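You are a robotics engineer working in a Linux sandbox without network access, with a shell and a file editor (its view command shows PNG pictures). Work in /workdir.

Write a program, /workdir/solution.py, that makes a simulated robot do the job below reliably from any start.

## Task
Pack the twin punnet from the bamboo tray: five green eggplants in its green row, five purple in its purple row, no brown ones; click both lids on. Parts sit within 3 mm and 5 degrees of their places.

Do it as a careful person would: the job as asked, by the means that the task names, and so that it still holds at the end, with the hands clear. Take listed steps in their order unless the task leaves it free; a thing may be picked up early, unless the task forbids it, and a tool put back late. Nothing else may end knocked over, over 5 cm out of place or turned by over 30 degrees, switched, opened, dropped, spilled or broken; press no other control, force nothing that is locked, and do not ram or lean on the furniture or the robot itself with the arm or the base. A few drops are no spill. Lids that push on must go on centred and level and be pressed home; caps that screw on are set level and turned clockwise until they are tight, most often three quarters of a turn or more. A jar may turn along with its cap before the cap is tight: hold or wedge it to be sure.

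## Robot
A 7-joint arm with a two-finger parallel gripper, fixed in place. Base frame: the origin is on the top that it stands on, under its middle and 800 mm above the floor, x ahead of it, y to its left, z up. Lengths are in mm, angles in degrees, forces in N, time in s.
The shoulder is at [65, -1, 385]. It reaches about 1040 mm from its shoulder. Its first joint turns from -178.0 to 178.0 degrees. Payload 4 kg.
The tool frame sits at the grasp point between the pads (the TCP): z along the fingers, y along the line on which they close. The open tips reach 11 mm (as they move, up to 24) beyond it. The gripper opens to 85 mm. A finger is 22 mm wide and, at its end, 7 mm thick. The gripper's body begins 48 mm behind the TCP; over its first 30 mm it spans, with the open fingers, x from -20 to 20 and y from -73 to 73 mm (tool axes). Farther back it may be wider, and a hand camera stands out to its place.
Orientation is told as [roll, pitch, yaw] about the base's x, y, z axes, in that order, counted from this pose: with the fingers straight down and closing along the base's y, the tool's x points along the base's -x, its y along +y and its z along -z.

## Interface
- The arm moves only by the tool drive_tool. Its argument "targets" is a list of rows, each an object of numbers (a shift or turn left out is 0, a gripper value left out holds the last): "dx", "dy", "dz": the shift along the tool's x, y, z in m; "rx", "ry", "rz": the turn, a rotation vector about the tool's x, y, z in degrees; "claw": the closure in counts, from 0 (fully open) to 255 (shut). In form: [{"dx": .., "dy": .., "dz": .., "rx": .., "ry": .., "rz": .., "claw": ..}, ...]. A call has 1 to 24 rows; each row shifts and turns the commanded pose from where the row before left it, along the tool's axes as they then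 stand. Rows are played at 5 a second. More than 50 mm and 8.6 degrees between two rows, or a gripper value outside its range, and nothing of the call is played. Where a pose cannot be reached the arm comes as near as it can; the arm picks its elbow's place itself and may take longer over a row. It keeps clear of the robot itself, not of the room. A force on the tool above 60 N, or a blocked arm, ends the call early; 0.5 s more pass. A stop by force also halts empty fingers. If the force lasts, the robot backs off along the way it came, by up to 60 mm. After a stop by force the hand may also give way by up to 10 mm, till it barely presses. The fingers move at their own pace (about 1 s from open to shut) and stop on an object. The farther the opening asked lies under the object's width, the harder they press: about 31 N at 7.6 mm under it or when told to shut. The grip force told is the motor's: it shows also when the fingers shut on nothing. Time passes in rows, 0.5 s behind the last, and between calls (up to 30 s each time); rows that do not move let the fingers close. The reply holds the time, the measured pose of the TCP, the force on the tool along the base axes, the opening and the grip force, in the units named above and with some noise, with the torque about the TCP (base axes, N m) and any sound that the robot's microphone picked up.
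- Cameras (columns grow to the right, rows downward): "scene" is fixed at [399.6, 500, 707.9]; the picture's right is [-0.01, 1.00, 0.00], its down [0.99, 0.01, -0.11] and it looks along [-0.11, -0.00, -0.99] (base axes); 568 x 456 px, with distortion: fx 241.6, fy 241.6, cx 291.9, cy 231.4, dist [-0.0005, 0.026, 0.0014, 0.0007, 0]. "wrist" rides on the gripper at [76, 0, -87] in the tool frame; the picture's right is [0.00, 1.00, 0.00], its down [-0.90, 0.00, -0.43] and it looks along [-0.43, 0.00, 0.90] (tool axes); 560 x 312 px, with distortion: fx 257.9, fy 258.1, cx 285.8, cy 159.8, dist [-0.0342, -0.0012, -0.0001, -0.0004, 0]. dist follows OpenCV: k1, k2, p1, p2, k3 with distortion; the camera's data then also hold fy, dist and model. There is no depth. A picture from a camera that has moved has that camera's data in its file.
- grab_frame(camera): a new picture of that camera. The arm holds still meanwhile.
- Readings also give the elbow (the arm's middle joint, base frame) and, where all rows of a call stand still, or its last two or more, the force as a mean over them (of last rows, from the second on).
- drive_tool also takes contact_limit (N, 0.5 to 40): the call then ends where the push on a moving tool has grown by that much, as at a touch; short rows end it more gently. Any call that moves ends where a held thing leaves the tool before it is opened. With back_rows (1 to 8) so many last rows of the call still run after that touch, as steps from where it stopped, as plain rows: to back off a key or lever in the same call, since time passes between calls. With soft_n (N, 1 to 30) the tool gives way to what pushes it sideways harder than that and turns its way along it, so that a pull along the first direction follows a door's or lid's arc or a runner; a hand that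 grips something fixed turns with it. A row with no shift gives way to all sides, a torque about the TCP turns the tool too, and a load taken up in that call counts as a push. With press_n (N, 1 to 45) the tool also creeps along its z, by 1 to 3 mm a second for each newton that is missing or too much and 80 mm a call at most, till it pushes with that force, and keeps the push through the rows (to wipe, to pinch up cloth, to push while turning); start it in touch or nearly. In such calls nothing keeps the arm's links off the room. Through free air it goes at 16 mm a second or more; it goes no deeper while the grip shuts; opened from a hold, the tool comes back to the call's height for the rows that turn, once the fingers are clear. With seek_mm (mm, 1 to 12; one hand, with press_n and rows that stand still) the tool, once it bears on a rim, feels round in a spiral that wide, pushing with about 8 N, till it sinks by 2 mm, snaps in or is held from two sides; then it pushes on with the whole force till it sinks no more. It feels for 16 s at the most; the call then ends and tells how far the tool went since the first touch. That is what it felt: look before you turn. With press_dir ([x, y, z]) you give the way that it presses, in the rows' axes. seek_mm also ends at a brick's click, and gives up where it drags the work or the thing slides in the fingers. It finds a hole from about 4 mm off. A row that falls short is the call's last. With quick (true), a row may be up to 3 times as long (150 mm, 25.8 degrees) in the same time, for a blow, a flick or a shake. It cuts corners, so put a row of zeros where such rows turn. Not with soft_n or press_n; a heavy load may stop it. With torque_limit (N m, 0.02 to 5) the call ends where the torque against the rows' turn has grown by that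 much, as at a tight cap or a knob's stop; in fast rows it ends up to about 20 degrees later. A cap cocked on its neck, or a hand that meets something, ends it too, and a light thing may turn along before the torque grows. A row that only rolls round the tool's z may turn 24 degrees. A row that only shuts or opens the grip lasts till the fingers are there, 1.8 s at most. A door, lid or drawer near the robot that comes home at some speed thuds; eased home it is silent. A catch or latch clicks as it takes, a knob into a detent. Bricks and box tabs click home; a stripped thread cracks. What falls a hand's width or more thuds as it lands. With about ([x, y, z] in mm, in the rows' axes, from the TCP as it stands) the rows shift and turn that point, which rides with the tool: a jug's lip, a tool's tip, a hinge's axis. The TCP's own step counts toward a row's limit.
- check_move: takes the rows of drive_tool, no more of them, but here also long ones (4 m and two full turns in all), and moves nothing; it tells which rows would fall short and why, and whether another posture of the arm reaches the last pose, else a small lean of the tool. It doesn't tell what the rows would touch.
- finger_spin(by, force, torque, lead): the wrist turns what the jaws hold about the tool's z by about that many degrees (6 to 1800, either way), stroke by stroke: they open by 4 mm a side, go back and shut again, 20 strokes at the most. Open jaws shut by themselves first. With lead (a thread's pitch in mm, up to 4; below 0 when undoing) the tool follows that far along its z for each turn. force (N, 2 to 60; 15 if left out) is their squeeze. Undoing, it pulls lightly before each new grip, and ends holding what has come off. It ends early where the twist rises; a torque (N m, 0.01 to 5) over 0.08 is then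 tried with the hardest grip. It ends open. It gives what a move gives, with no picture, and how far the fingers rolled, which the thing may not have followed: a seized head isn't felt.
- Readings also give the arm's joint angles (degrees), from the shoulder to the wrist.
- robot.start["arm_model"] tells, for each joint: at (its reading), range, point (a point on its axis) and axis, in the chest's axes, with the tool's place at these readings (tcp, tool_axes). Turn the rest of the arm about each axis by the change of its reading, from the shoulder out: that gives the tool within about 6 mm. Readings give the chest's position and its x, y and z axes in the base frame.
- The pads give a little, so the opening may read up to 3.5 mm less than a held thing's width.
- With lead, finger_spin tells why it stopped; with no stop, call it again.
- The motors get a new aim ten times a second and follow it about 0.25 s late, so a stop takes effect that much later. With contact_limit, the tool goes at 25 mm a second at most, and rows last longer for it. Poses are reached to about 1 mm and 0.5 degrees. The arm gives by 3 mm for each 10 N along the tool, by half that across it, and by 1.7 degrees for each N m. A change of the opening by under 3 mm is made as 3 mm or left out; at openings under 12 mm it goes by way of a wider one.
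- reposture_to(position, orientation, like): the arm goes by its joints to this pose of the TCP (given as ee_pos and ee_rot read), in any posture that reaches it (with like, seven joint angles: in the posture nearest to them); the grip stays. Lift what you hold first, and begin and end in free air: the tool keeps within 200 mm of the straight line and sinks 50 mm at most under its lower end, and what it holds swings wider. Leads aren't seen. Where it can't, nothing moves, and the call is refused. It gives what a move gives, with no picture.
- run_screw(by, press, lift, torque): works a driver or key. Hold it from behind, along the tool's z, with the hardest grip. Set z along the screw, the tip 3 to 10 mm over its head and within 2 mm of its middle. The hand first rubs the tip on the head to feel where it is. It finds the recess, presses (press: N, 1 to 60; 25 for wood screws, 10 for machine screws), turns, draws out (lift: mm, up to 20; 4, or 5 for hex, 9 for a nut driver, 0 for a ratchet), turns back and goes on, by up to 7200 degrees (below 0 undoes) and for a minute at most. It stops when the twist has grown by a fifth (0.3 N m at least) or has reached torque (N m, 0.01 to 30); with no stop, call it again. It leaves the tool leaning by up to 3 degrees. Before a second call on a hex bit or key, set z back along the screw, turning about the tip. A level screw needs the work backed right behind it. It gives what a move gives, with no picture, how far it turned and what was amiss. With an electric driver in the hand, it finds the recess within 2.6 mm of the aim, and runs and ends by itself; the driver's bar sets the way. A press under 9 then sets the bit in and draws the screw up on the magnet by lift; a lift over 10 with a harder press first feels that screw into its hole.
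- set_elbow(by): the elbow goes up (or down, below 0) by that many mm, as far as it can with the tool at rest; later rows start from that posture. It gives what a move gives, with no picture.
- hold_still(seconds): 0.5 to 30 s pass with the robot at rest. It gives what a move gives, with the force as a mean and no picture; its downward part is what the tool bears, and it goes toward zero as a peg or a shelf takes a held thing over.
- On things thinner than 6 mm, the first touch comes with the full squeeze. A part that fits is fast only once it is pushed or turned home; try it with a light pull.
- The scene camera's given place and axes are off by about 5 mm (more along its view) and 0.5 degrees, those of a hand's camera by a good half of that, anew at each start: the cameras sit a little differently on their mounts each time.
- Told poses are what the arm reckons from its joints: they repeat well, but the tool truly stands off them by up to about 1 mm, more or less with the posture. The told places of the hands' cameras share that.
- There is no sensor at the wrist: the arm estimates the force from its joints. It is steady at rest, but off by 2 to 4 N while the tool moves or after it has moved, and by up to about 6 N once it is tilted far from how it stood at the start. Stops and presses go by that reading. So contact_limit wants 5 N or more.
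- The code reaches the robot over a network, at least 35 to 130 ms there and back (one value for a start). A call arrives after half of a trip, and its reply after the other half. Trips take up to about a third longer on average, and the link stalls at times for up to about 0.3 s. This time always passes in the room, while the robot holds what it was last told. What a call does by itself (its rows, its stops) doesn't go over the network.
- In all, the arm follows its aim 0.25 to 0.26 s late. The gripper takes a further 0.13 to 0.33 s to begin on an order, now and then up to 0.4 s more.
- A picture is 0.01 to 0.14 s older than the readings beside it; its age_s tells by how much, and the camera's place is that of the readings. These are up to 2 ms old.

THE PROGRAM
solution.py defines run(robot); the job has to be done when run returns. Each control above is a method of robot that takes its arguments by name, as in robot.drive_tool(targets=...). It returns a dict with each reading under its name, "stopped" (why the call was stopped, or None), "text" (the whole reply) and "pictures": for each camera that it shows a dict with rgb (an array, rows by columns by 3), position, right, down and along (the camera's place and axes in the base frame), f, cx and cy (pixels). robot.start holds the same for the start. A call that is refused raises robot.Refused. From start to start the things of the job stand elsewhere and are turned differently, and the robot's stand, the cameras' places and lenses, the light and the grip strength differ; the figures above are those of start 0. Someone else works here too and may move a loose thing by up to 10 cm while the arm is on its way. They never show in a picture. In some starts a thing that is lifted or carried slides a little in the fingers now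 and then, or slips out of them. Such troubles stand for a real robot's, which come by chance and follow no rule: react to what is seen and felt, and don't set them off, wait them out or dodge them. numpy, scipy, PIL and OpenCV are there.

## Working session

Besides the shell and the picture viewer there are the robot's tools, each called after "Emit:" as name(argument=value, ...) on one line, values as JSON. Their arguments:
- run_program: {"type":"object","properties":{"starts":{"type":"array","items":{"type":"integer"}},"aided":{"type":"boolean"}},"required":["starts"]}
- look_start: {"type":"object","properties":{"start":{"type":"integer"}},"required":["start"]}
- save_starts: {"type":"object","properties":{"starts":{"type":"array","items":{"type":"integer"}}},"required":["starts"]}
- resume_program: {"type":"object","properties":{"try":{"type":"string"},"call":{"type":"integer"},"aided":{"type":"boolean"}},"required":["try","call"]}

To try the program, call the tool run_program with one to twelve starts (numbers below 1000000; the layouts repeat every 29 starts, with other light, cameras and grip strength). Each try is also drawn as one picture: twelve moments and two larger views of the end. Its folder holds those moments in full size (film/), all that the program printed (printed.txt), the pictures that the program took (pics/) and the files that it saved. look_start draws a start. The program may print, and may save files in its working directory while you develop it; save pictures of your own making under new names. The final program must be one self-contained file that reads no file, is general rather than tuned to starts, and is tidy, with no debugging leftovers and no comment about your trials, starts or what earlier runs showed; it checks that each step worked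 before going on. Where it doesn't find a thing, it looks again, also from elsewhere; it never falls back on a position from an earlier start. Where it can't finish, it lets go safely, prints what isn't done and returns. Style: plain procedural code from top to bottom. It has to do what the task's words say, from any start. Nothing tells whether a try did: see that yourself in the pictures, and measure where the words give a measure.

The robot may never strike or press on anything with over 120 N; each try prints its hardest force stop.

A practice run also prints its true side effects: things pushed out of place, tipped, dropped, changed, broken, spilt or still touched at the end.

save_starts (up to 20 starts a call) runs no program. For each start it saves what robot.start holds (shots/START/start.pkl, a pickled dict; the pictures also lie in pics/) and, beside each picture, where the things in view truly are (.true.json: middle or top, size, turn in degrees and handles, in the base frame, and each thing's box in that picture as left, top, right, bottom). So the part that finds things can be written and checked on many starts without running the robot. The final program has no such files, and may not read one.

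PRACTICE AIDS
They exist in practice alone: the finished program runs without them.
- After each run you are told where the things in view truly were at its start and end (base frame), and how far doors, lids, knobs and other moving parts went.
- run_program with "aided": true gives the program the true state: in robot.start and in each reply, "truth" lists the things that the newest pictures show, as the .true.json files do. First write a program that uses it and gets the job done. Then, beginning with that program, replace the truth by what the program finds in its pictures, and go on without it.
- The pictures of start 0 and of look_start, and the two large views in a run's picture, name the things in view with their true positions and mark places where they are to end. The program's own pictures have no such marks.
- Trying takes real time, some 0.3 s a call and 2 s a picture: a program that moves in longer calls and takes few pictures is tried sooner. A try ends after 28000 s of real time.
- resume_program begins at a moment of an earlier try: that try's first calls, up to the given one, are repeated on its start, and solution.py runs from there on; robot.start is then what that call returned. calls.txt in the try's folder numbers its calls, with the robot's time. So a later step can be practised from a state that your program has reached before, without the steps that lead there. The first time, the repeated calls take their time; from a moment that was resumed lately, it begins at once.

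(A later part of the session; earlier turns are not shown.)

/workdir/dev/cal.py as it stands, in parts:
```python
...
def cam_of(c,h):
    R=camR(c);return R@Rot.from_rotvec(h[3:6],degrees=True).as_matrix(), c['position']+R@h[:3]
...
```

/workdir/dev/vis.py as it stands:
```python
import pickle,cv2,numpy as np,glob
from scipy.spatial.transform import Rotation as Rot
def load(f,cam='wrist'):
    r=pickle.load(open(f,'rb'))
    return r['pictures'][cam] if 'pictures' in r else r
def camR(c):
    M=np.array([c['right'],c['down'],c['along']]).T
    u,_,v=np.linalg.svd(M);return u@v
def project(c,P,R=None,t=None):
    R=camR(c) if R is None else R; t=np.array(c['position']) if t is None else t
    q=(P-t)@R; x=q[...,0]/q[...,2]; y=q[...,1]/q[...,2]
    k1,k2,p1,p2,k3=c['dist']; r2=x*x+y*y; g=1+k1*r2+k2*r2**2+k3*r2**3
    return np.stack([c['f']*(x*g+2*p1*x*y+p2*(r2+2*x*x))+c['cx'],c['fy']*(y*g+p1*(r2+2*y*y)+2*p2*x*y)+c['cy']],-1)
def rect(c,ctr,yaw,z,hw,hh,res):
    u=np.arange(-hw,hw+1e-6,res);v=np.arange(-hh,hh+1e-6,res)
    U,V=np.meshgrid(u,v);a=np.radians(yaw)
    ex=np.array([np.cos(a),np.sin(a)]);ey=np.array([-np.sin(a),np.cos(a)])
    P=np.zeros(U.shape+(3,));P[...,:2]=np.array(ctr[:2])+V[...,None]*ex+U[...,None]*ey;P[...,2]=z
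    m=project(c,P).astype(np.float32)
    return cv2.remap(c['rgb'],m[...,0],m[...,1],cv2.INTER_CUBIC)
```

```bash
cd /workdir/dev; cat > geo2.py <<'E'
from vis import *
out=[]
for z in (70,90,110):
  row=[]
  for s in (0,7,26,14,25):
    c=load(f'../shots/{s}/start.pkl','scene')
    im=rect(c,(0,0),0,z,280,280,1.5).copy()
    for v in range(-200,201,100):
        k=int((v+280)/1.5);im[k,::4]=(255,255,0);im[::4,k]=(255,255,0)
    row.append((255*(im/255.)**.7).astype(np.uint8))
  out.append(np.hstack(row))
cv2.imwrite('a.png',np.vstack(out)[...,::-1])
from cal import *
run='005_start2';x=np.load(run+'_cal.npy')
C=[pickle.load(open(f,'rb'))['pictures']['wrist'] for f in sorted(glob.glob(f'../runs/{run}/0*.pkl'))]
row=[]
for i in (1,3,11,13,6):
    c=dict(C[i]);R,t=cam_of(c,x[:6]);c['position']=t;c['right'],c['down'],c['along']=R.T
    im=rect(c,(372,-58),0,41,25,25,.14).copy()
    for v in range(-20,21,10):
        k=int((v+25)/.14);im[k,::4]=(255,0,0);im[::4,k]=(255,0,0)
    row.append(im)
cv2.imwrite('b.png',np.hstack(row)[...,::-1])
E
python3 geo2.py
```

```text
(no output)
```

View /workdir/dev/a.png

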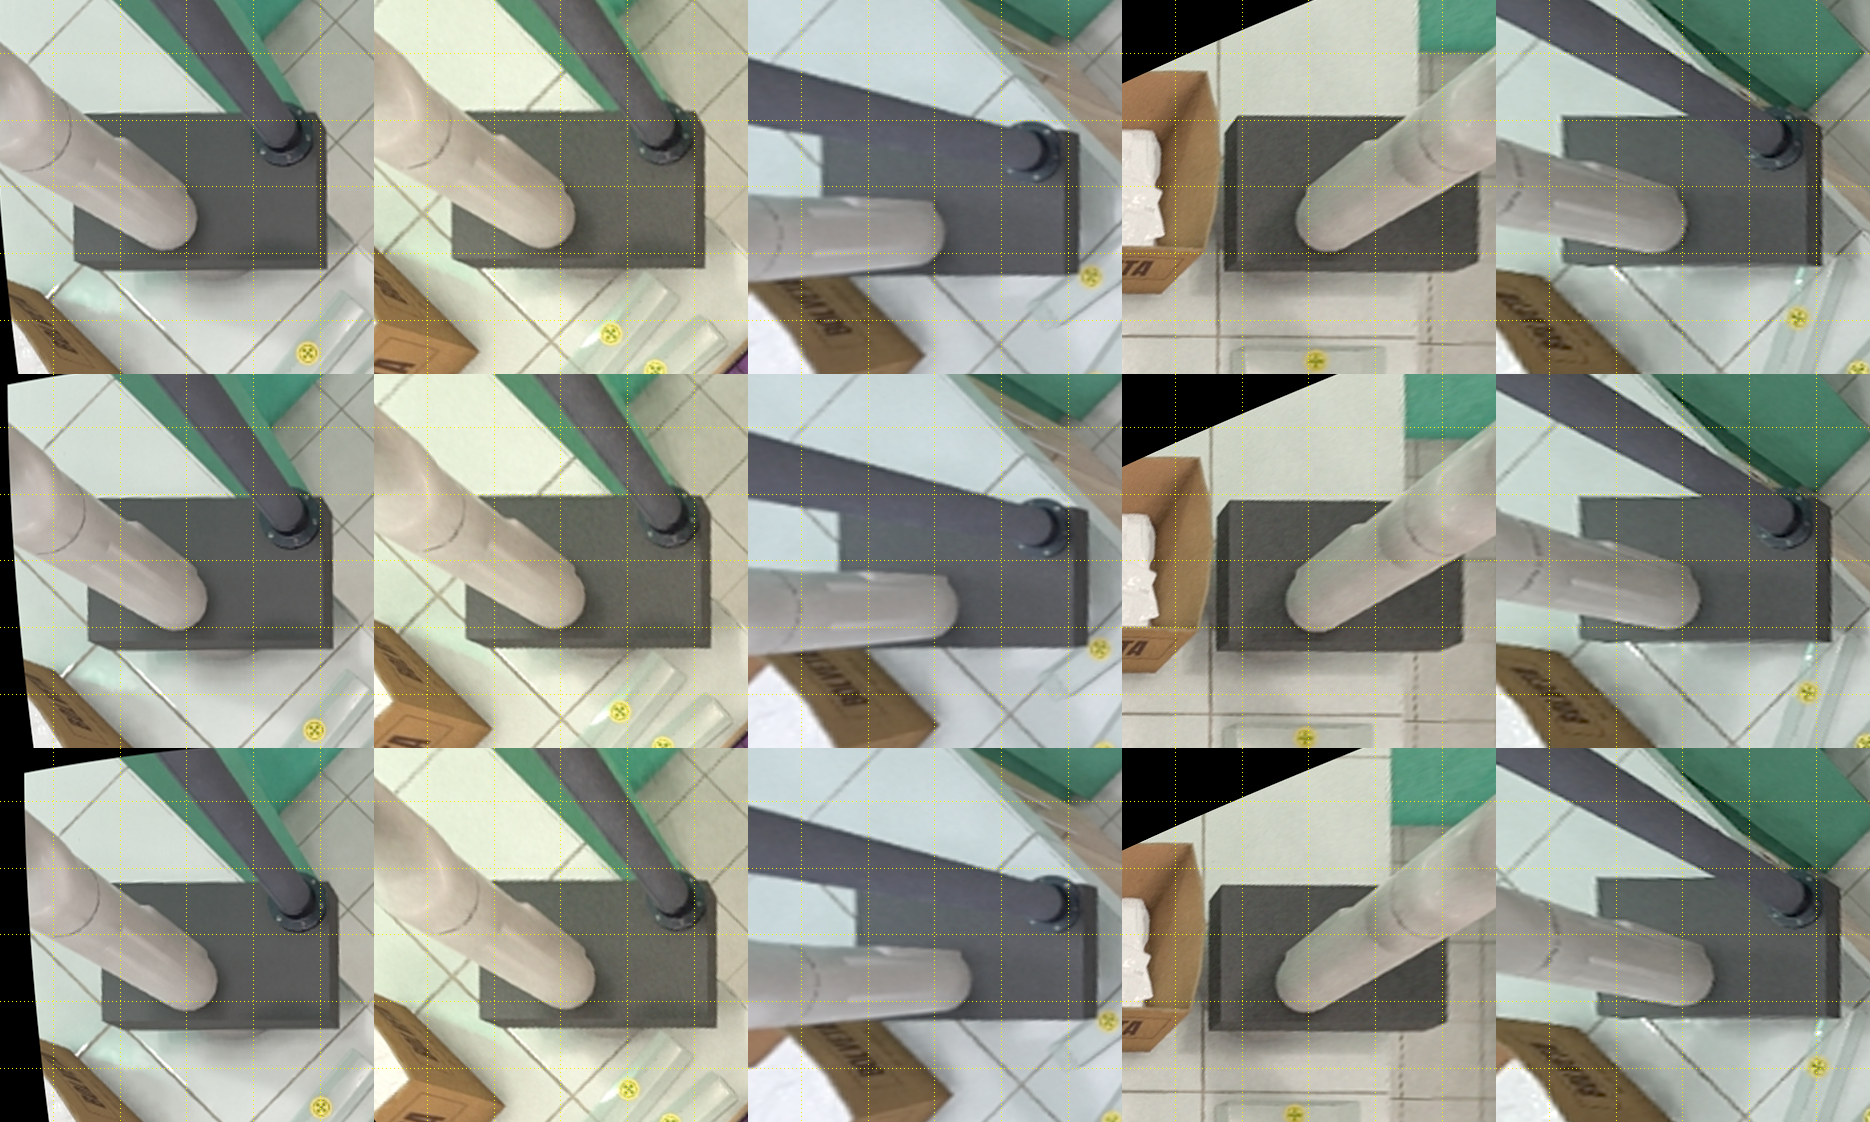

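View /workdir/dev/b.png

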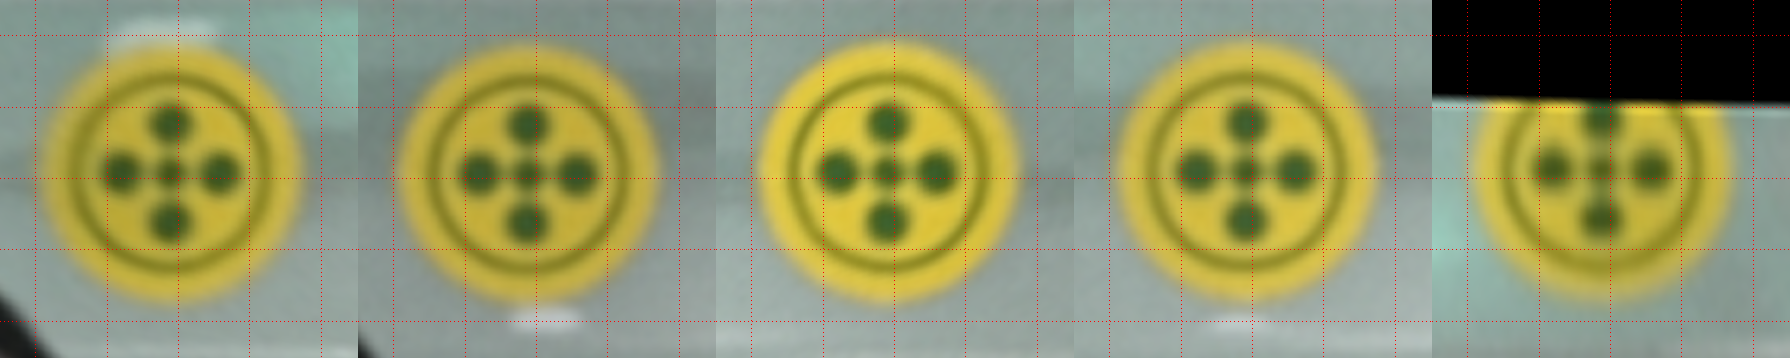

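```bash
cd /workdir; ls; ls dev runs; cat dev/lib.py; cat dev/vis.py; cat dev/cal.py
```

```text
dev
pics
runs
shots
solution.py
start0
dev:
005_start11_cal.npy
005_start2_cal.npy
a.png
b.png
cal.py
cal2.py
ex1.py
ex2.py
ex3.py
ex4.py
ex5.py
geo.py
geo2.py
lib.py
mont.py
over.py
over0.png
over1.png
over2.png
vis.py

runs:
002_start1
004_start11
005_start11
005_start2
006_start11
007_start11
008_start11
import pickle, time
import numpy as np, cv2
from scipy.spatial.transform import Rotation as Rot
np.set_printoptions(suppress=True,precision=2)
R0 = np.diag([-1.0, 1.0, -1.0])
S = {}
def rot_of(rpy): return Rot.from_euler('xyz', rpy, degrees=True).as_matrix() @ R0
def down(yaw, lean=0.0):
    return Rot.from_euler('z', yaw, degrees=True).as_matrix() @ R0 @ Rot.from_euler('y', lean, degrees=True).as_matrix()
def note(r, sync=False):
    S['r'] = r; S['p'] = np.array(r['ee_pos']); S['R'] = rot_of(r['ee_rot'])
    if sync: S['cp'],S['cR']=S['p'].copy(),S['R'].copy()
    return r
def rows_to(p0, Ra, p1, Rb, step=45.0, turn=8.0, claw=None):
    rv = Rot.from_matrix(Ra.T @ Rb).as_rotvec(degrees=True)
    n = max(1, int(np.ceil(np.linalg.norm(p1-p0)/step)), int(np.ceil(np.linalg.norm(rv)/turn)))
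    rows=[]; R=Ra
    for i in range(n):
        d = R.T @ (p1-p0)/n/1000
        row = dict(dx=float(d[0]),dy=float(d[1]),dz=float(d[2]),rx=float(rv[0]/n),ry=float(rv[1]/n),rz=float(rv[2]/n))
        if claw is not None: row['claw']=int(claw)
        rows.append(row); R = R @ Rot.from_rotvec(rv/n, degrees=True).as_matrix()
    return rows
def go(robot, p, R, step=45.0, claw=None, tag='go', **kw):
    p=np.array(p,float)
    rows = rows_to(S['cp'], S['cR'], p, R, step, claw=claw)
    p0=S['cp']; S['cp'],S['cR']=p,R
    for i in range(0,len(rows),24):
        r = note(robot.drive_tool(targets=rows[i:i+24], **kw))
        if r['stopped']:
            print('STOP', r['stopped']); d=(p-p0)/max(np.linalg.norm(p-p0),1e-9); S['cp']=p0+d*((S['p']-p0)@d); break
    else:
        if not kw:
            S['cp']=S['cp']+0.3*(S['p']-S['cp']); S['cR']=R@Rot.from_rotvec(0.25*Rot.from_matrix(R.T@S['R']).as_rotvec()).as_matrix()
    e = Rot.from_matrix(S['R'].T@R).as_rotvec(degrees=True)
    print(tag, np.round(p,1), 'err', (S['p']-p).round(2), e.round(1), 't', r['clock'], 'F', r['ft_force'], 'w', r['width'], r['grip_force'], [l for l in r['text'].split('\n') if 'sound' in l or 'hear' in l or 'click' in l])
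    return r
def claw_of(w): return int(round(np.interp(w,[0,18,32,41.9,52.4,68.4,85.1],[255,200,160,130,100,50,0])))
def grip(robot,w,n=1):
    r=note(robot.drive_tool(targets=[dict(claw=claw_of(w))]*n)); print('grip',w,r['width'],r['grip_force'],r['ft_force'],r['ee_pos'],r['stopped']); return r
N=[0]
def snap(robot, name, cam='wrist'):
    r = robot.grab_frame(camera=cam)
    r['ee']=(S['p'],S['R']); r['joints']=S['r']['joint angles']; r['width']=S['r']['width']
    pickle.dump(r, open(f'{N[0]:03d}_{name}.pkl','wb')); N[0]+=1
    return r
def things(r):
    T=r['truth']; return T['things'] if isinstance(T,dict) else T
import pickle,cv2,numpy as np,glob
from scipy.spatial.transform import Rotation as Rot
def load(f,cam='wrist'):
    r=pickle.load(open(f,'rb'))
    return r['pictures'][cam] if 'pictures' in r else r
def camR(c):
    M=np.array([c['right'],c['down'],c['along']]).T
    u,_,v=np.linalg.svd(M);return u@v
def project(c,P,R=None,t=None):
    R=camR(c) if R is None else R; t=np.array(c['position']) if t is None else t
    q=(P-t)@R; x=q[...,0]/q[...,2]; y=q[...,1]/q[...,2]
    k1,k2,p1,p2,k3=c['dist']; r2=x*x+y*y; g=1+k1*r2+k2*r2**2+k3*r2**3
    return np.stack([c['f']*(x*g+2*p1*x*y+p2*(r2+2*x*x))+c['cx'],c['fy']*(y*g+p1*(r2+2*y*y)+2*p2*x*y)+c['cy']],-1)
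def rect(c,ctr,yaw,z,hw,hh,res):
    u=np.arange(-hw,hw+1e-6,res);v=np.arange(-hh,hh+1e-6,res)
    U,V=np.meshgrid(u,v);a=np.radians(yaw)
    ex=np.array([np.cos(a),np.sin(a)]);ey=np.array([-np.sin(a),np.cos(a)])
    P=np.zeros(U.shape+(3,));P[...,:2]=np.array(ctr[:2])+V[...,None]*ex+U[...,None]*ey;P[...,2]=z
    m=project(c,P).astype(np.float32)
    return cv2.remap(c['rgb'],m[...,0],m[...,1],cv2.INTER_CUBIC)
from vis import *
from scipy.optimize import least_squares
from scipy.ndimage import map_coordinates, gaussian_filter1d
import sys
def toolcam(r):
    c=r['pictures']['wrist'];p,R=r['ee']
    return R.T@(c['position']-p), R.T@camR(c)
FING=[np.array([(163,192),(196,192),(198,240),(165,312),(0,312),(0,285),(105,258)]),np.array([(375,192),(408,192),(465,258),(560,285),(560,312),(405,312),(372,240)])]
def fmask():
    m=np.zeros((312,560),np.uint8);cv2.fillPoly(m,FING,1);return cv2.dilate(m,np.ones((17,17),np.uint8))
FM=fmask()
def cam_of(c,h):
    R=camR(c);return R@Rot.from_rotvec(h[3:6],degrees=True).as_matrix(), c['position']+R@h[:3]
def world(q,P):
    a=np.radians(q[2]);M=np.array([[np.cos(a),-np.sin(a),0],[np.sin(a),np.cos(a),0],[0,0,1]])
    return P@M.T+[q[0],q[1],0]
def model(g):
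    # g: ox,oy,ix,iy,z
    ox,oy,ix,iy,z=g[:5];P=[];N=[];K=[]
    for kind,(hx,hy,lx,ly) in enumerate([(ox,oy,64,118),(ix,iy,55,108)]):
        for s in (-1,1):
            for t in np.linspace(-ly,ly,40): P.append((s*hx,t,z));N.append((s,0,0));K.append(kind)
            for t in np.linspace(-lx,lx,22): P.append((t,s*hy,z));N.append((0,s,0));K.append(kind)
    return np.array(P),np.array(N,float),np.array(K)
def measure(c,h,q,g,rng):
    R,t=cam_of(c,h);P,N,K=model(g)
    W=world(q,P);Nw=world(q,P+N)-W;T=np.cross(Nw,[0,0,1.])
    u=project(c,W,R,t);tn=project(c,W+T,R,t)-u;n=np.stack([tn[:,1],-tn[:,0]],1);n/=np.linalg.norm(n,axis=1)[:,None]
    n*=np.sign(((project(c,W+Nw,R,t)-u)*n).sum(1))[:,None]
    tn/=np.linalg.norm(tn,axis=1)[:,None]
    im=c['rgb'].astype(np.float32)
    s=np.arange(-rng-3,rng+3.01,.25)
    def prof(ch):
        v=0
        for a in (-1.5,0,1.5):
            X=u[:,None]+s[None,:,None]*n[:,None]+a*tn[:,None]
            v=v+map_coordinates(ch,[X[...,1],X[...,0]],order=1,mode='nearest')/3
        return gaussian_filter1d(v,3,axis=1,order=1)*4
    G=np.where(K[:,None]==0,prof(im[...,2]),prof(im[...,0]))[:,12:-12];s=s[12:-12]
    k=G.argmax(1);i=np.arange(len(k));kk=np.clip(k,1,len(s)-2)
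    a,b,d=G[i,kk-1],G[i,kk],G[i,kk+1];off=s[kk]+.25*.5*(a-d)/np.minimum(a-2*b+d,-1e-6)
    v=t-W;side=(v*Nw).sum(1)/v[:,2]
    ok=(k==kk)&(b>8)&(u[:,0]>4)&(u[:,0]<555)&(u[:,1]>4)&(u[:,1]<307)
    ok&=FM[np.clip(u[:,1],0,311).astype(int),np.clip(u[:,0],0,559).astype(int)]==0
    ok&=np.where(K==0,side<-0.03,side>-0.25)
    return i[ok],(u+off[:,None]*n)[ok],n[ok]
if __name__=='__main__':
  for run,q0 in (('005_start11',(379,332,45)),('005_start2',(503,-33,0))):
    Rs=[pickle.load(open(f,'rb')) for f in sorted(glob.glob(f'../runs/{run}/0*.pkl'))]
    C=[r['pictures']['wrist'] for r in Rs]
    print(toolcam(Rs[0])[0],toolcam(Rs[5])[0],toolcam(Rs[9])[0])
    x=np.r_[np.zeros(6),q0,69,123,60,114,18]
    for rng in (7,4,2,2):
        M=[measure(c,x[:6],x[6:9],x[9:],rng) for c in C]
        def res(x,per=False):
            W=world(x[6:9],model(x[9:])[0]);o=[]
            for c,(i,u,n) in zip(C,M):
                R,t=cam_of(c,x[:6]);o.append(((project(c,W[i],R,t)-u)*n).sum(1))
            return o if per else np.concatenate(o)
        x=least_squares(res,x,loss='cauchy',f_scale=.4).x
        r=res(x);print(x.round(2),len(r),np.median(abs(r)).round(3),r.std().round(3))
    print([round(float(np.median(abs(o))),2) for o in res(x,True)])
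    np.save(run+'_cal.npy',x)
    for c,(i,u,n) in zip(C,M):
        R,t=cam_of(c,x[:6]);P=model(x[9:])[0]
        f=lambda d:((project(c,world(x[6:9]+d[:3],P[i]+[0,0,d[3]]),R,t)-u)*n).sum(1)
        d=least_squares(f,np.zeros(4),loss='cauchy',f_scale=.4).x;print('  ',d.round(2),np.median(abs(f(d))).round(2))
```

View /workdir/start0/pics/000_scene.png

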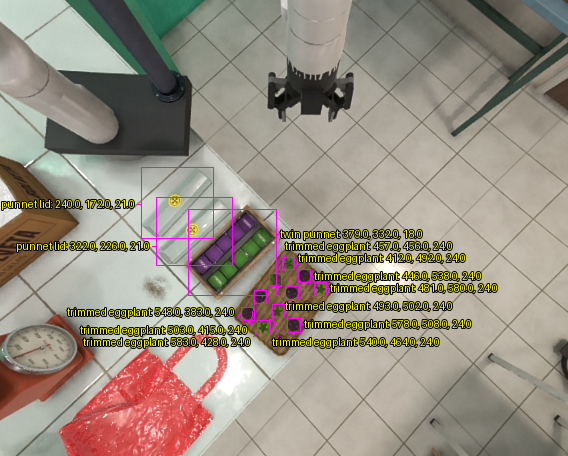

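View /workdir/start0/pics/000_wrist.png

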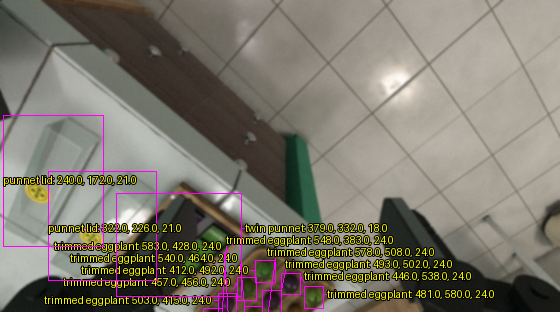

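```bash
cd /workdir; ls runs/004_start11 runs/005_start2 runs/006_start11 runs/007_start11 | tr '\n' ' '; cat dev/ex3.py; cat dev/ex4.py; cat dev/mont.py; python3 - <<'E'
import json
d=json.load(open('shots/0/pics/000_scene.true.json'));print(json.dumps(d)[:3000])
E
```

```text
runs/004_start11: 000_p_high.pkl 001_p_top.pkl 002_p_0.pkl 003_p_obl.pkl 004_p_90.pkl 005_p_-90.pkl 006_t_top.pkl 007_t_0.pkl 008_t_obl.pkl 009_l_top.pkl 010_l_0.pkl 011_l_90.pkl 012_claw0.pkl 013_claw50.pkl 014_claw100.pkl 015_claw130.pkl 016_claw160.pkl 017_claw200.pkl 018_claw255.pkl calls.txt film film.png pics printed.txt solution.py  runs/005_start2: 000_v-90_300_0.pkl 001_v-90_230_0.pkl 002_v-90_190_0.pkl 003_v-90_250_25.pkl 004_v-135_250_0.pkl 005_v-180_260_0.pkl 006_v-180_190_0.pkl 007_v-180_180_25.pkl 008_v-180_200_-20.pkl 009_v-225_250_0.pkl 010_v-270_300_0.pkl 011_v-270_230_0.pkl 012_v-270_200_-20.pkl 013_v-270_250_25.pkl 014_v-180_330_0.pkl 015_v-90_260_0.pkl calls.txt film film.png pics printed.txt solution.py  runs/006_start11: 000_above0.pkl 001_around0.pkl 002_held0.pkl 003_placed0.pkl 004_above1.pkl 005_around1.pkl 006_held1.pkl 007_placed1.pkl 008_above2.pkl 009_around2.pkl 010_held2.pkl 011_placed2.pkl 012_above3.pkl 013_around3.pkl 014_held3.pkl 015_placed3.pkl 016_held4.pkl 017_placed4.pkl 018_held5.pkl 019_placed5.pkl 020_held6.pkl 021_placed6.pkl 022_held7.pkl 023_placed7.pkl 024_held8.pkl 025_placed8.pkl 026_held9.pkl 027_placed9.pkl 028_full.pkl calls.txt film film.png pics printed.txt solution.py  runs/007_start11: 000_lid160.pkl 001_lid110.pkl 002_lid80.pkl 003_lidgrip.pkl 004_lidheld.pkl 005_lidheld85.pkl 006_lidset.pkl 007_lidleft.pkl 008_lidpressed.pkl 009_lid160.pkl 010_lid110.pkl 011_lid80.pkl 012_lidgrip.pkl 013_lidheld.pkl 014_lidheld85.pkl 015_lidset.pkl 016_lidleft.pkl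 017_lidpressed.pkl 018_end.pkl 019_end2.pkl calls.txt film film.png pics printed.txt solution.py def run(robot):
    note(robot.start,True)
    T = things(robot.start)
    pun = [t for t in T if t['name']=='twin punnet'][0]
    eggs=[t for t in T if t['name']=='trimmed eggplant']
    c = np.array(pun['centre']); az = (pun['yaw']+180+180)%360-180
    ex=np.array([np.cos(np.radians(az)),np.sin(np.radians(az)),0]);ey=np.array([-ex[1],ex[0],0]);Z=np.array([0,0,1.])
    c[2]=0
    r=note(robot.reposture_to(position=[c[0],c[1],200.], orientation=[0,0,az-90], like=[az,35,0,95,0,50,90]),True)
    R=down(az-90)
    S['cp'],S['cR']=c+200*Z,R
    for w,p in ((34,c-190*ey),(53,c-190*ey),(20,c+65*ex-0*ey+0*ex)):
        if w==20: p=c+119.5*ey; w=34
        go(robot,p+70*Z,R,claw=claw_of(w)); grip(robot,w)
        r=go(robot,p+10*Z,R,step=3,contact_limit=6); print(r['text'])
        r=note(robot.hold_still(seconds=0.5)); print(r['ee_pos'],r['mean force'])
        for k in range(4):
            r=note(robot.drive_tool(targets=[dict(dz=-0.001),{},{},{}])); print(r['ee_pos'],r['mean force'])
        note(r,True)
        go(robot,p+70*Z,R)
    col='GPGPGPGPGP'
    col={0:1,1:-1,2:1,3:-1,4:1,5:-1,6:1,7:-1,8:1,9:-1}
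    cnt={1:0,-1:0}
    for i,e in enumerate(eggs):
        p=np.array(e['centre']);p[2]=0
        go(robot,p+85*Z,R,claw=claw_of(50)); grip(robot,50); 
        if i<4: snap(robot,f'above{i}')
        go(robot,p+40*Z,R,step=15,tag='down')
        if i<4: snap(robot,f'around{i}')
        grip(robot,[30,30,26,26,0,0,32,32,30,30][i])
        go(robot,p+95*Z,R,step=20,tag='lift')
        s=col[i];q=c+s*31*ex+(cnt[s]-2)*42.5*ey;cnt[s]+=1
        go(robot,q+95*Z,R)
        r=snap(robot,f'held{i}')
        print([ (t['centre'],t.get('tilt'),t.get('yaw')) for t in things(r) if 'egg' in t['name'] and np.linalg.norm(np.array(t['centre'][:2])-q[:2])<15],q)
        go(robot,q+50*Z,R,step=15,tag='set')
        grip(robot,46)
        go(robot,q+95*Z,R,step=20,tag='up')
        r=snap(robot,f'placed{i}')
        print([ (t['centre'],t.get('tilt'),t.get('yaw'),t.get('foot_top_z')) for t in things(r) if 'egg' in t['name'] and np.linalg.norm(np.array(t['centre'][:2])-q[:2])<15],q)
    go(robot,c+200*Z,R,claw=0); snap(robot,'full')
def run(robot):
    note(robot.drive_tool(targets=[{}]),True)
    c=np.array([379.,332.3,0]);az=45
    ex=np.array([np.cos(np.radians(az)),np.sin(np.radians(az)),0]);ey=np.array([-ex[1],ex[0],0]);Z=np.array([0,0,1.])
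    R=down(az-90)
    def lids(r): print([(t['centre'],t.get('tilt'),t.get('yaw'),t.get('foot_top_z')) for t in things(r) if 'punnet' in t['name']])
    for k in range(4): go(robot,c+(150+k*5)*Z,R)
    for (x,y,yaw),s in (((294,244,43),1),((245,116,38),-1)):
        p=np.array([x,y,0.]);Rl=down(yaw-90)
        go(robot,p+160*Z,Rl,claw=0); snap(robot,'lid160')
        go(robot,p+110*Z,Rl); snap(robot,'lid110')
        go(robot,p+80*Z,Rl,claw=claw_of(68)); snap(robot,'lid80')
        go(robot,p+49*Z,Rl,step=15)
        grip(robot,45)
        lids(snap(robot,'lidgrip'))
        go(robot,p+110*Z,Rl,step=15)
        q=c+s*31*ex
        go(robot,q+110*Z,R,step=30)
        lids(snap(robot,'lidheld'));print(q)
        go(robot,q+85*Z,R,step=10)
        lids(snap(robot,'lidheld85'))
        for z in range(78,58,-2):
            r=go(robot,q+z*Z,R,contact_limit=40)
            if r['ft_force'][2]>22: break
        print(r['text'])
        lids(snap(robot,'lidset'))
        go(robot,[q[0],q[1],S['p'][2]+0.5],R)
        grip(robot,57)
        go(robot,q+110*Z,R,step=8)
        lids(snap(robot,'lidleft'))
        grip(robot,20)
        go(robot,q+90*Z,R)
        r=go(robot,q+70*Z,R,step=2,contact_limit=30);print(r['text'])
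        go(robot,q+110*Z,R)
        lids(snap(robot,'lidpressed'))
    go(robot,c+200*Z-38*ey*0,R,claw=0); snap(robot,'end')
    go(robot,c+120*Z+25*ex,down(az-180,-25)); snap(robot,'end2')
import sys,pickle,cv2,numpy as np,os
def load(f):
    if f.endswith('pkl'):
        r=pickle.load(open(f,'rb'))
        if 'pictures' in r: r=list(r['pictures'].values())[0]
        return r['rgb'][...,::-1].copy()
    return cv2.imread(f)
out=sys.argv[1];k=float(sys.argv[2]);nc=int(sys.argv[3]);ims=[]
for f in sys.argv[4:]:
    im=cv2.resize(load(f),None,fx=k,fy=k,interpolation=cv2.INTER_CUBIC)
    cv2.putText(im,os.path.basename(f),(5,18),0,0.6,(0,255,255),1);ims.append(im)
H=max(i.shape[0] for i in ims);W=max(i.shape[1] for i in ims)
ims=[cv2.copyMakeBorder(i,0,H-i.shape[0],0,W-i.shape[1],0) for i in ims]
while len(ims)%nc: ims.append(np.zeros_like(ims[0]))
cv2.imwrite(out,np.vstack([np.hstack(ims[i:i+nc]) for i in range(0,len(ims),nc)]))
{"time_s": 0.0, "things": [{"name": "trimmed eggplant", "centre": [481.0, 580.0, 24.0], "size": [35.0, 34.0, 39.0], "yaw": 18.0, "tilt": 3, "foot_top_z": [4.0, 45.0], "box": [314, 282, 326, 295]}, {"name": "trimmed eggplant", "centre": [446.0, 538.0, 24.0], "size": [35.0, 34.0, 39.0], "yaw": 158.0, "tilt": 3, "foot_top_z": [4.0, 45.0], "box": [298, 269, 310, 282]}, {"name": "trimmed eggplant", "centre": [412.0, 492.0, 24.0], "size": [35.0, 34.0, 39.0], "yaw": -17.0, "tilt": 3, "foot_top_z": [4.0, 45.0], "box": [282, 257, 294, 269]}, {"name": "trimmed eggplant", "centre": [493.0, 502.0, 24.0], "size": [35.0, 34.0, 39.0], "yaw": 52.0, "tilt": 3, "foot_top_z": [4.0, 45.0], "box": [285, 286, 298, 299]}, {"name": "trimmed eggplant", "centre": [457.0, 456.0, 24.0], "size": [35.0, 34.0, 39.0], "yaw": 44.0, "tilt": 3, "foot_top_z": [4.0, 45.0], "box": [269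, 273, 281, 286]}, {"name": "trimmed eggplant", "centre": [578.0, 508.0, 24.0], "size": [35.0, 34.0, 39.0], "yaw": -97.0, "tilt": 3, "foot_top_z": [4.0, 45.0], "box": [287, 318, 300, 332]}, {"name": "trimmed eggplant", "centre": [540.0, 464.0, 24.0], "size": [35.0, 34.0, 39.0], "yaw": -44.0, "tilt": 3, "foot_top_z": [4.0, 45.0], "box": [272, 304, 284, 317]}, {"name": "trimmed eggplant", "centre": [503.0, 415.0, 24.0], "size": [35.0, 34.0, 39.0], "yaw": 130.0, "tilt": 3, "foot_top_z": [4.0, 45.0], "box": [254, 290, 266, 303]}, {"name": "trimmed eggplant", "centre": [583.0, 428.0, 24.0], "size": [35.0, 34.0, 39.0], "yaw": -157.0, "tilt": 3, "foot_top_z": [4.0, 45.0], "box": [257, 320, 270, 333]}, {"name": "trimmed eggplant", "centre": [548.0, 383.0, 24.0], "size": [35.0, 34.0, 39.0], "yaw": -131.0, "tilt": 3, "foot_top_z": [4.0, 45.0], "box": [241, 307, 254, 320]}, {"name": "punnet lid", "centre": [322.0, 226.0, 21.0], "size": [53.0, 223.0, 41.0], "yaw": -135.0, "tilt": 0, "foot_top_z": [0.0, 41.0], "box": [156, 197, 232, 265]}, {"name": "punnet lid", "centre": [240.0, 172.0, 21.0], "size": [53.0, 223.0, 41.0], "yaw": -130.0, "tilt": 0, "foot_top_z": [0.0, 41.0], "box": [141, 167, 213, 238]}, {"name": "twin punnet", "centre": [379.0, 332.0, 18.0], "size": [119.0, 227.0, 17.0], "yaw": -135.0, "tilt": 0, "foot_top_z": [9.0, 26.0], "box": [188, 209, 276, 295]}]}
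```

```bash
cd /workdir/runs; python3 ../dev/mont.py ../dev/a.png 1.6 2 004_start11/001_p_top.pkl 004_start11/006_t_top.pkl 004_start11/007_t_0.pkl 006_start11/000_above0.pkl 006_start11/001_around0.pkl 006_start11/002_held0.pkl 006_start11/003_placed0.pkl 006_start11/028_full.pkl; cat 006_start11/printed.txt | cut -c1-220 | head -120
```

```text
go [513.4 197.6  70. ] err [-0.25 -0.65 -0.9 ] [-0.2 -0.3  0.1] t 4.8 F [-0.5, -1.1, -1.5] w 33.7 0.0 
grip 34 33.7 0.1 [0.0, 0.6, 0.6] [513.7, 197.6, 69.6] None
STOP stopped in row 18: the force on the tool changed by as much as was asked; the commanded pose now lies on the row's line, as far along as the tool got
go [513.4 197.6  10. ] err [-0.35 -0.25 12.8 ] [-0.2 -0.1  0.1] t 9.8 F [0.8, -2.9, 2.2] w 33.1 0.0 
clock: 9.8
ee_pos: [513.0, 197.4, 22.8]
ee_rot: [-0.2, 0.1, -44.9]
ft_force: [0.8, -2.9, 2.2]
ft_torque: [0.23, 0.28, 0.04]
width: 33.1
grip_force: 0.0
joint angles: [20.7, 57.4, -4.3, 95.9, 7.9, 27.2, 105.0]
elbow: [393.1, 120.0, 612.1]
joints allow a turn about the tool's z of: [340.0, -110.0]
chest position: [0.1, -0.0, 384.9]
chest axes: [[1.0, 0.0, 0.0], [0.0, 1.0, 0.0], [0.0, 0.0, 1.0]]
stopped in row 18: the force on the tool changed by as much as was asked; the commanded pose now lies on the row's line, as far along as the tool got
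[513.2, 197.7, 22.7] [1.19, -1.83, 0.94]
[513.2, 197.9, 23.8] [0.63, 0.77, 0.46]
[513.2, 197.8, 24.6] [0.99, -0.74, 0.03]
[513.2, 197.7, 25.4] [-0.51, -1.3, 0.43]
[513.3, 197.9, 26.8] [-0.63, -0.47, 1.27]
go [513.4 197.6  70. ] err [ 0.15 -0.45 -0.6 ] [ 0.1 -0.   0.1] t 17.6 F [0.8, 0.6, 0.7] w 33.7 0.1 
go [513.4 197.6  70. ] err [ 0.05 -0.65 -0.6 ] [ 0.1 -0.   0.1] t 18.9 F [-0.5, -0.8, 0.0] w 52.4 0.0 
grip 53 52.4 0.0 [-0.5, -0.8, 0.0] [513.4, 197.0, 69.4] None
STOP stopped in row 19: the force on the tool changed by as much as was asked; the commanded pose now lies on the row's line, as far along as the tool got
go [513.4 197.6  10. ] err [0.95 0.25 9.9 ] [ 0.1 -0.   0.1] t 24.2 F [0.3, -0.4, 1.7] w 52.7 0.5 
clock: 24.2
ee_pos: [514.3, 197.9, 19.9]
ee_rot: [0.1, 0.0, -44.9]
ft_force: [0.3, -0.4, 1.7]
ft_torque: [0.04, 0.09, 0.02]
width: 52.7
grip_force: 0.5
joint angles: [20.3, 57.8, -4.9, 95.9, 9.3, 26.7, 103.9]
elbow: [396.1, 118.0, 609.9]
joints allow a turn about the tool's z of: [340.0, -110.0]
chest position: [0.1, -0.0, 384.9]
chest axes: [[1.0, 0.0, 0.0], [0.0, 1.0, 0.0], [0.0, 0.0, 1.0]]
stopped in row 19: the force on the tool changed by as much as was asked; the commanded pose now lies on the row's line, as far along as the tool got
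[513.5, 197.1, 19.9] [0.51, -0.53, 1.22]
[513.6, 197.1, 21.0] [0.02, -0.41, 1.11]
[513.5, 197.1, 22.1] [-0.16, -0.42, 1.61]
[513.5, 197.0, 22.7] [-0.77, -0.1, 2.5]
[513.4, 197.2, 23.6] [0.3, 0.8, 0.88]
go [513.4 197.6  70. ] err [-0.15 -0.25  0.6 ] [0.2 0.1 0.1] t 32.1 F [-0.3, -0.1, -0.2] w 52.4 0.0 
go [294.5 416.5  70. ] err [ 0.7  1.6 -0.7] [ 0.1  0.3 -0.5] t 34.1 F [-0.3, -1.3, 1.0] w 33.7 0.1 
grip 34 33.7 0.2 [-1.3, 0.2, 1.2] [295.5, 417.8, 69.4] None
STOP stopped in row 13: the force on the tool changed by as much as was asked; the commanded pose now lies on the row's line, as far along as the tool got
go [294.5 416.5  10. ] err [ 0.5  0.6 30.6] [-0.   0.1 -0.4] t 38.2 F [-0.5, 0.0, 1.0] w 33.7 0.5 
clock: 38.2
ee_pos: [295.0, 417.1, 40.6]
ee_rot: [0.0, -0.1, -45.4]
ft_force: [-0.5, 0.0, 1.0]
ft_torque: [0.04, 0.0, -0.03]
width: 33.7
grip_force: 0.5
joint angles: [59.5, 54.1, -1.6, 99.8, 3.0, 26.2, 71.5]
elbow: [237.0, 290.9, 631.8]
joints allow a turn about the tool's z of: [300.0, -150.0]
chest position: [0.1, -0.0, 384.9]
chest axes: [[1.0, 0.0, 0.0], [0.0, 1.0, 0.0], [0.0, 0.0, 1.0]]
stopped in row 13: the force on the tool changed by as much as was asked; the commanded pose now lies on the row's line, as far along as the tool got
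[295.0, 417.1, 40.6] [-0.52, 0.05, 0.63]
[295.1, 417.3, 41.5] [0.0, 0.84, 0.34]
[294.9, 417.5, 42.7] [0.57, -0.38, 0.33]
[294.9, 417.5, 43.4] [0.13, -1.29, 0.02]
[294.8, 417.2, 44.2] [0.74, 0.62, -0.6]
go [294.5 416.5  70. ] err [0.9 0.1 0.5] [ 0.1 -0.   0.1] t 46.0 F [1.3, -0.3, 1.3] w 33.7 0.0 
go [531. 568.  85.] err [-1.6 -0.7 -1.2] [0.3 0.1 0. ] t 49.4 F [-0.8, -0.8, 1.6] w 49.7 0.0 
grip 50 49.7 0.0 [-0.7, -0.8, 1.7] [529.6, 567.2, 84.3] None
down [531. 568.  40.] err [-1.9 -0.9 -1. ] [0.3 0.2 0. ] t 53.5 F [0.3, 0.0, 1.3] w 49.7 0.0 
grip 30 33.1 6.8 [-0.4, 0.4, 2.2] [529.4, 566.9, 39.5] None
lift [531. 568.  95.] err [-2.  -0.7 -1.5] [0.2 0.2 0.3] t 57.5 F [0.4, -2.6, -0.3] w 33.1 6.4 
go [461.  293.8  95. ] err [-0.12 -0.12  0.  ] [-0.2  0.1  0.2] t 60.4 F [1.6, -0.6, -1.3] w 33.1 6.1 
[([461.0, 294.0, 80.0], 2, 7.0)] [461.02 293.82   0.  ]
set [461.  293.8  50. ] err [ 0.58 -0.22 -0.7 ] [-0.4  0.2  0.2] t 61.8 F [-0.2, 0.1, -0.8] w 33.1 6.7 
grip 46 45.5 0.3 [-0.1, 0.2, -0.7] [461.5, 293.7, 49.5] None
up [461.  293.8  95. ] err [-0.22  0.28 -0.5 ] [-0.3  0.2  0.3] t 64.3 F [0.6, 0.0, -0.4] w 45.5 0.0 
[([461.0, 294.0, 31.0], 3, 6.0, [11.0, 52.0])] [461.02 293.82   0.  ]
go [488. 533.  85.] err [-1.1 -0.5 -1.2] [-0.4  0.2  0.2] t 66.4 F [0.3, 0.2, -0.7] w 49.7 0.1 
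grip 50 49.7 0.1 [0.2, 0.6, 1.4] [486.5, 533.0, 83.6] None
down [488. 533.  40.] err [-0.7  0.5 -1.3] [-0.3  0.1  0.2] t 68.7 F [-1.1, -0.3, -0.1] w 49.7 0.1 
grip 30 33.1 6.8 [-1.3, -0.4, 0.0] [487.3, 533.5, 38.5] None
lift [488. 533.  95.] err [-1.4  0.1 -1.5] [-0.3  0.2  0.2] t 71.5 F [-1.0, 0.0, -0.3] w 33.1 6.7 
go [417.2 250.   95. ] err [ 1.52  0.92 -0.8 ] [-0.3  0.2  0.3] t 74.3 F [1.2, -0.9, 0.3] w 33.1 7.2 
[([420.0, 250.0, 80.0], 3, 145.0)] [417.18 249.98   0.  ]
set [417.2 250.   50. ] err [ 1.12  1.42 -0.8 ] [-0.4  0.2  0.3] t 75.7 F [0.0, -0.6, -0.9] w 33.1 7.6 
grip 46 45.5 0.1 [0.3, -0.7, -0.1] [418.0, 251.1, 49.2] None
up [417.2 250.   95. ] err [ 0.92  0.82 -0.4 ] [-0.2  0.1  0.3] t 78.1 F [-0.2, 1.0, 0.5] w 45.5 0.2 
[([419.0, 251.0, 31.0], 3, 145.0, [11.0, 52.0])] [417.18 249.98   0.  ]
go [446. 495.  85.] err [0.2 0.7 0. ] [-0.2  0.1  0.3] t 80.9 F [0.3, 1.5, -1.0] w 49.7 0.1 
grip 50 49.7 0.1 [0.6, -1.2, -0.3] [445.1, 496.0, 83.3] None
down [446. 495.  40.] err [-0.4  0.8 -0.9] [-0.3  0.1  0.2] t 83.8 F [-0.5, -0.7, -0.1] w 49.7 0.0 
grip 26 32.0 13.4 [0.3, -1.3, -0.1] [445.6, 495.6, 38.7] None
lift [446. 495.  95.] err [-0.9  0.8 -2.1] [-0.4  0.2  0.2] t 87.3 F [-0.4, -2.5, 0.7] w 32.0 13.3 
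go [431.  323.9  95. ] err [-0.27  1.13 -0.8 ] [-0.4  0.2  0.3] t 88.9 F [0.0, -0.4, -1.0] w 32.0 13.8 
[([432.0, 324.0, 80.0], 3, -29.0)] [430.97 323.87   0.  ]
set [431.  323.9  50. ] err [ 0.93  0.73 -1.1 ] [-0.3  0.2  0.3] t 90.3 F [-1.1, -0.2, 0.7] w 32.0 13.7 
grip 46 46.1 0.1 [-0.2, -0.9, 1.0] [431.8, 324.7, 49.2] None
up [431.  323.9  95. ] err [ 0.53  0.73 -0.2 ] [-0.2  0.1  0.2] t 93.1 F [-0.4, -1.4, 0.7] w 46.1 0.0 
[([436.0, 325.0, 31.0], 12, -30.0, [7.0, 56.0])] [430.97 323.87   0.  ]
go [527. 489.  85.] err [-0.6  0.7 -2.2] [-0.6  0.3  0.2] t 94.9 F [0.7, -0.5, 1.0] w 49.1 0.1 
grip 50 49.1 0.0 [-1.2, -0.3, 0.4] [526.2, 490.0, 83.4] None
down [527. 489.  40.] err [-0.3  0.8 -1.7] [-0.3  0.1  0.2] t 97.1 F [0.8, 0.9, 1.0] w 49.1 0.1 
grip 26 34.0 14.9 [-0.1, 0.4, -0.3] [526.1, 490.2, 38.5] None
lift [527. 489.  95.] err [-1.2  1.3 -1.1] [-0.3  0.1  0.2] t 100.5 F [-0.6, -0.2, 0.1] w 34.0 13.8 
go [387.1 280.   95. ] err [ 0.37  0.67 -0.9 ] [-0.3  0.2  0.3] t 102.5 F [-0.6, -0.2, -1.6] w 34.0 14.2 
[([389.0, 279.0, 80.0], 4, 41.0)] [387.13 280.03   0.  ]
set [387.1 280.   50. ] err [-0.03  0.47 -1.2 ] [-0.3  0.2  0.2] t 104.1 F [0.8, -0.5, 0.2] w 34.0 13.7 
grip 46 45.5 0.0 [0.9, -0.5, 0.4] [387.2, 280.7, 48.9] None
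up [387.1 280.   95. ] err [ 0.27  1.07 -0.6 ] [-0.2  0.2  0.3] t 106.8 F [2.1, -0.3, -0.9] w 45.5 0.0 
[([389.0, 284.0, 31.0], 10, 41.0, [8.0, 55.0])] [387.13 280.03   0.  ]
go [483. 451.  85.] err [-0.5  0.3 -2.1] [-0.6  0.3  0.2] t 108.5 F [-0.6, -0.5, 0.5] w 49.7 0.0 
grip 50 49.7 0.0 [-0.2, -1.3, -0.7] [482.2, 451.8, 83.6] None
down [483. 451.  40.] err [-0.9  1.3 -1.6] [-0.3  0.2  0.2] t 110.6 F [-1.5, 0.2, 0.1] w 49.7 0.1 
grip 0 32.0 24.2 [-1.4, 0.2, 0.8] [482.2, 452.2, 38.7] None
lift [483. 451.  95.] err [-0.6  1.  -1.3] [-0.3  0.2  0.3] t 113.8 F [1.3, -1.2, -0.5] w 32.0 23.2 
go [400.9 353.9  95. ] err [ 0.68  1.58 -1.1 ] [-0.3  0.2  0.3] t 115.8 F [0.6, 0.3, 0.0] w 32.0 23.9 
[([402.0, 355.0, 79.0], 2, 33.0)] [400.92 353.92   0.  ]
```

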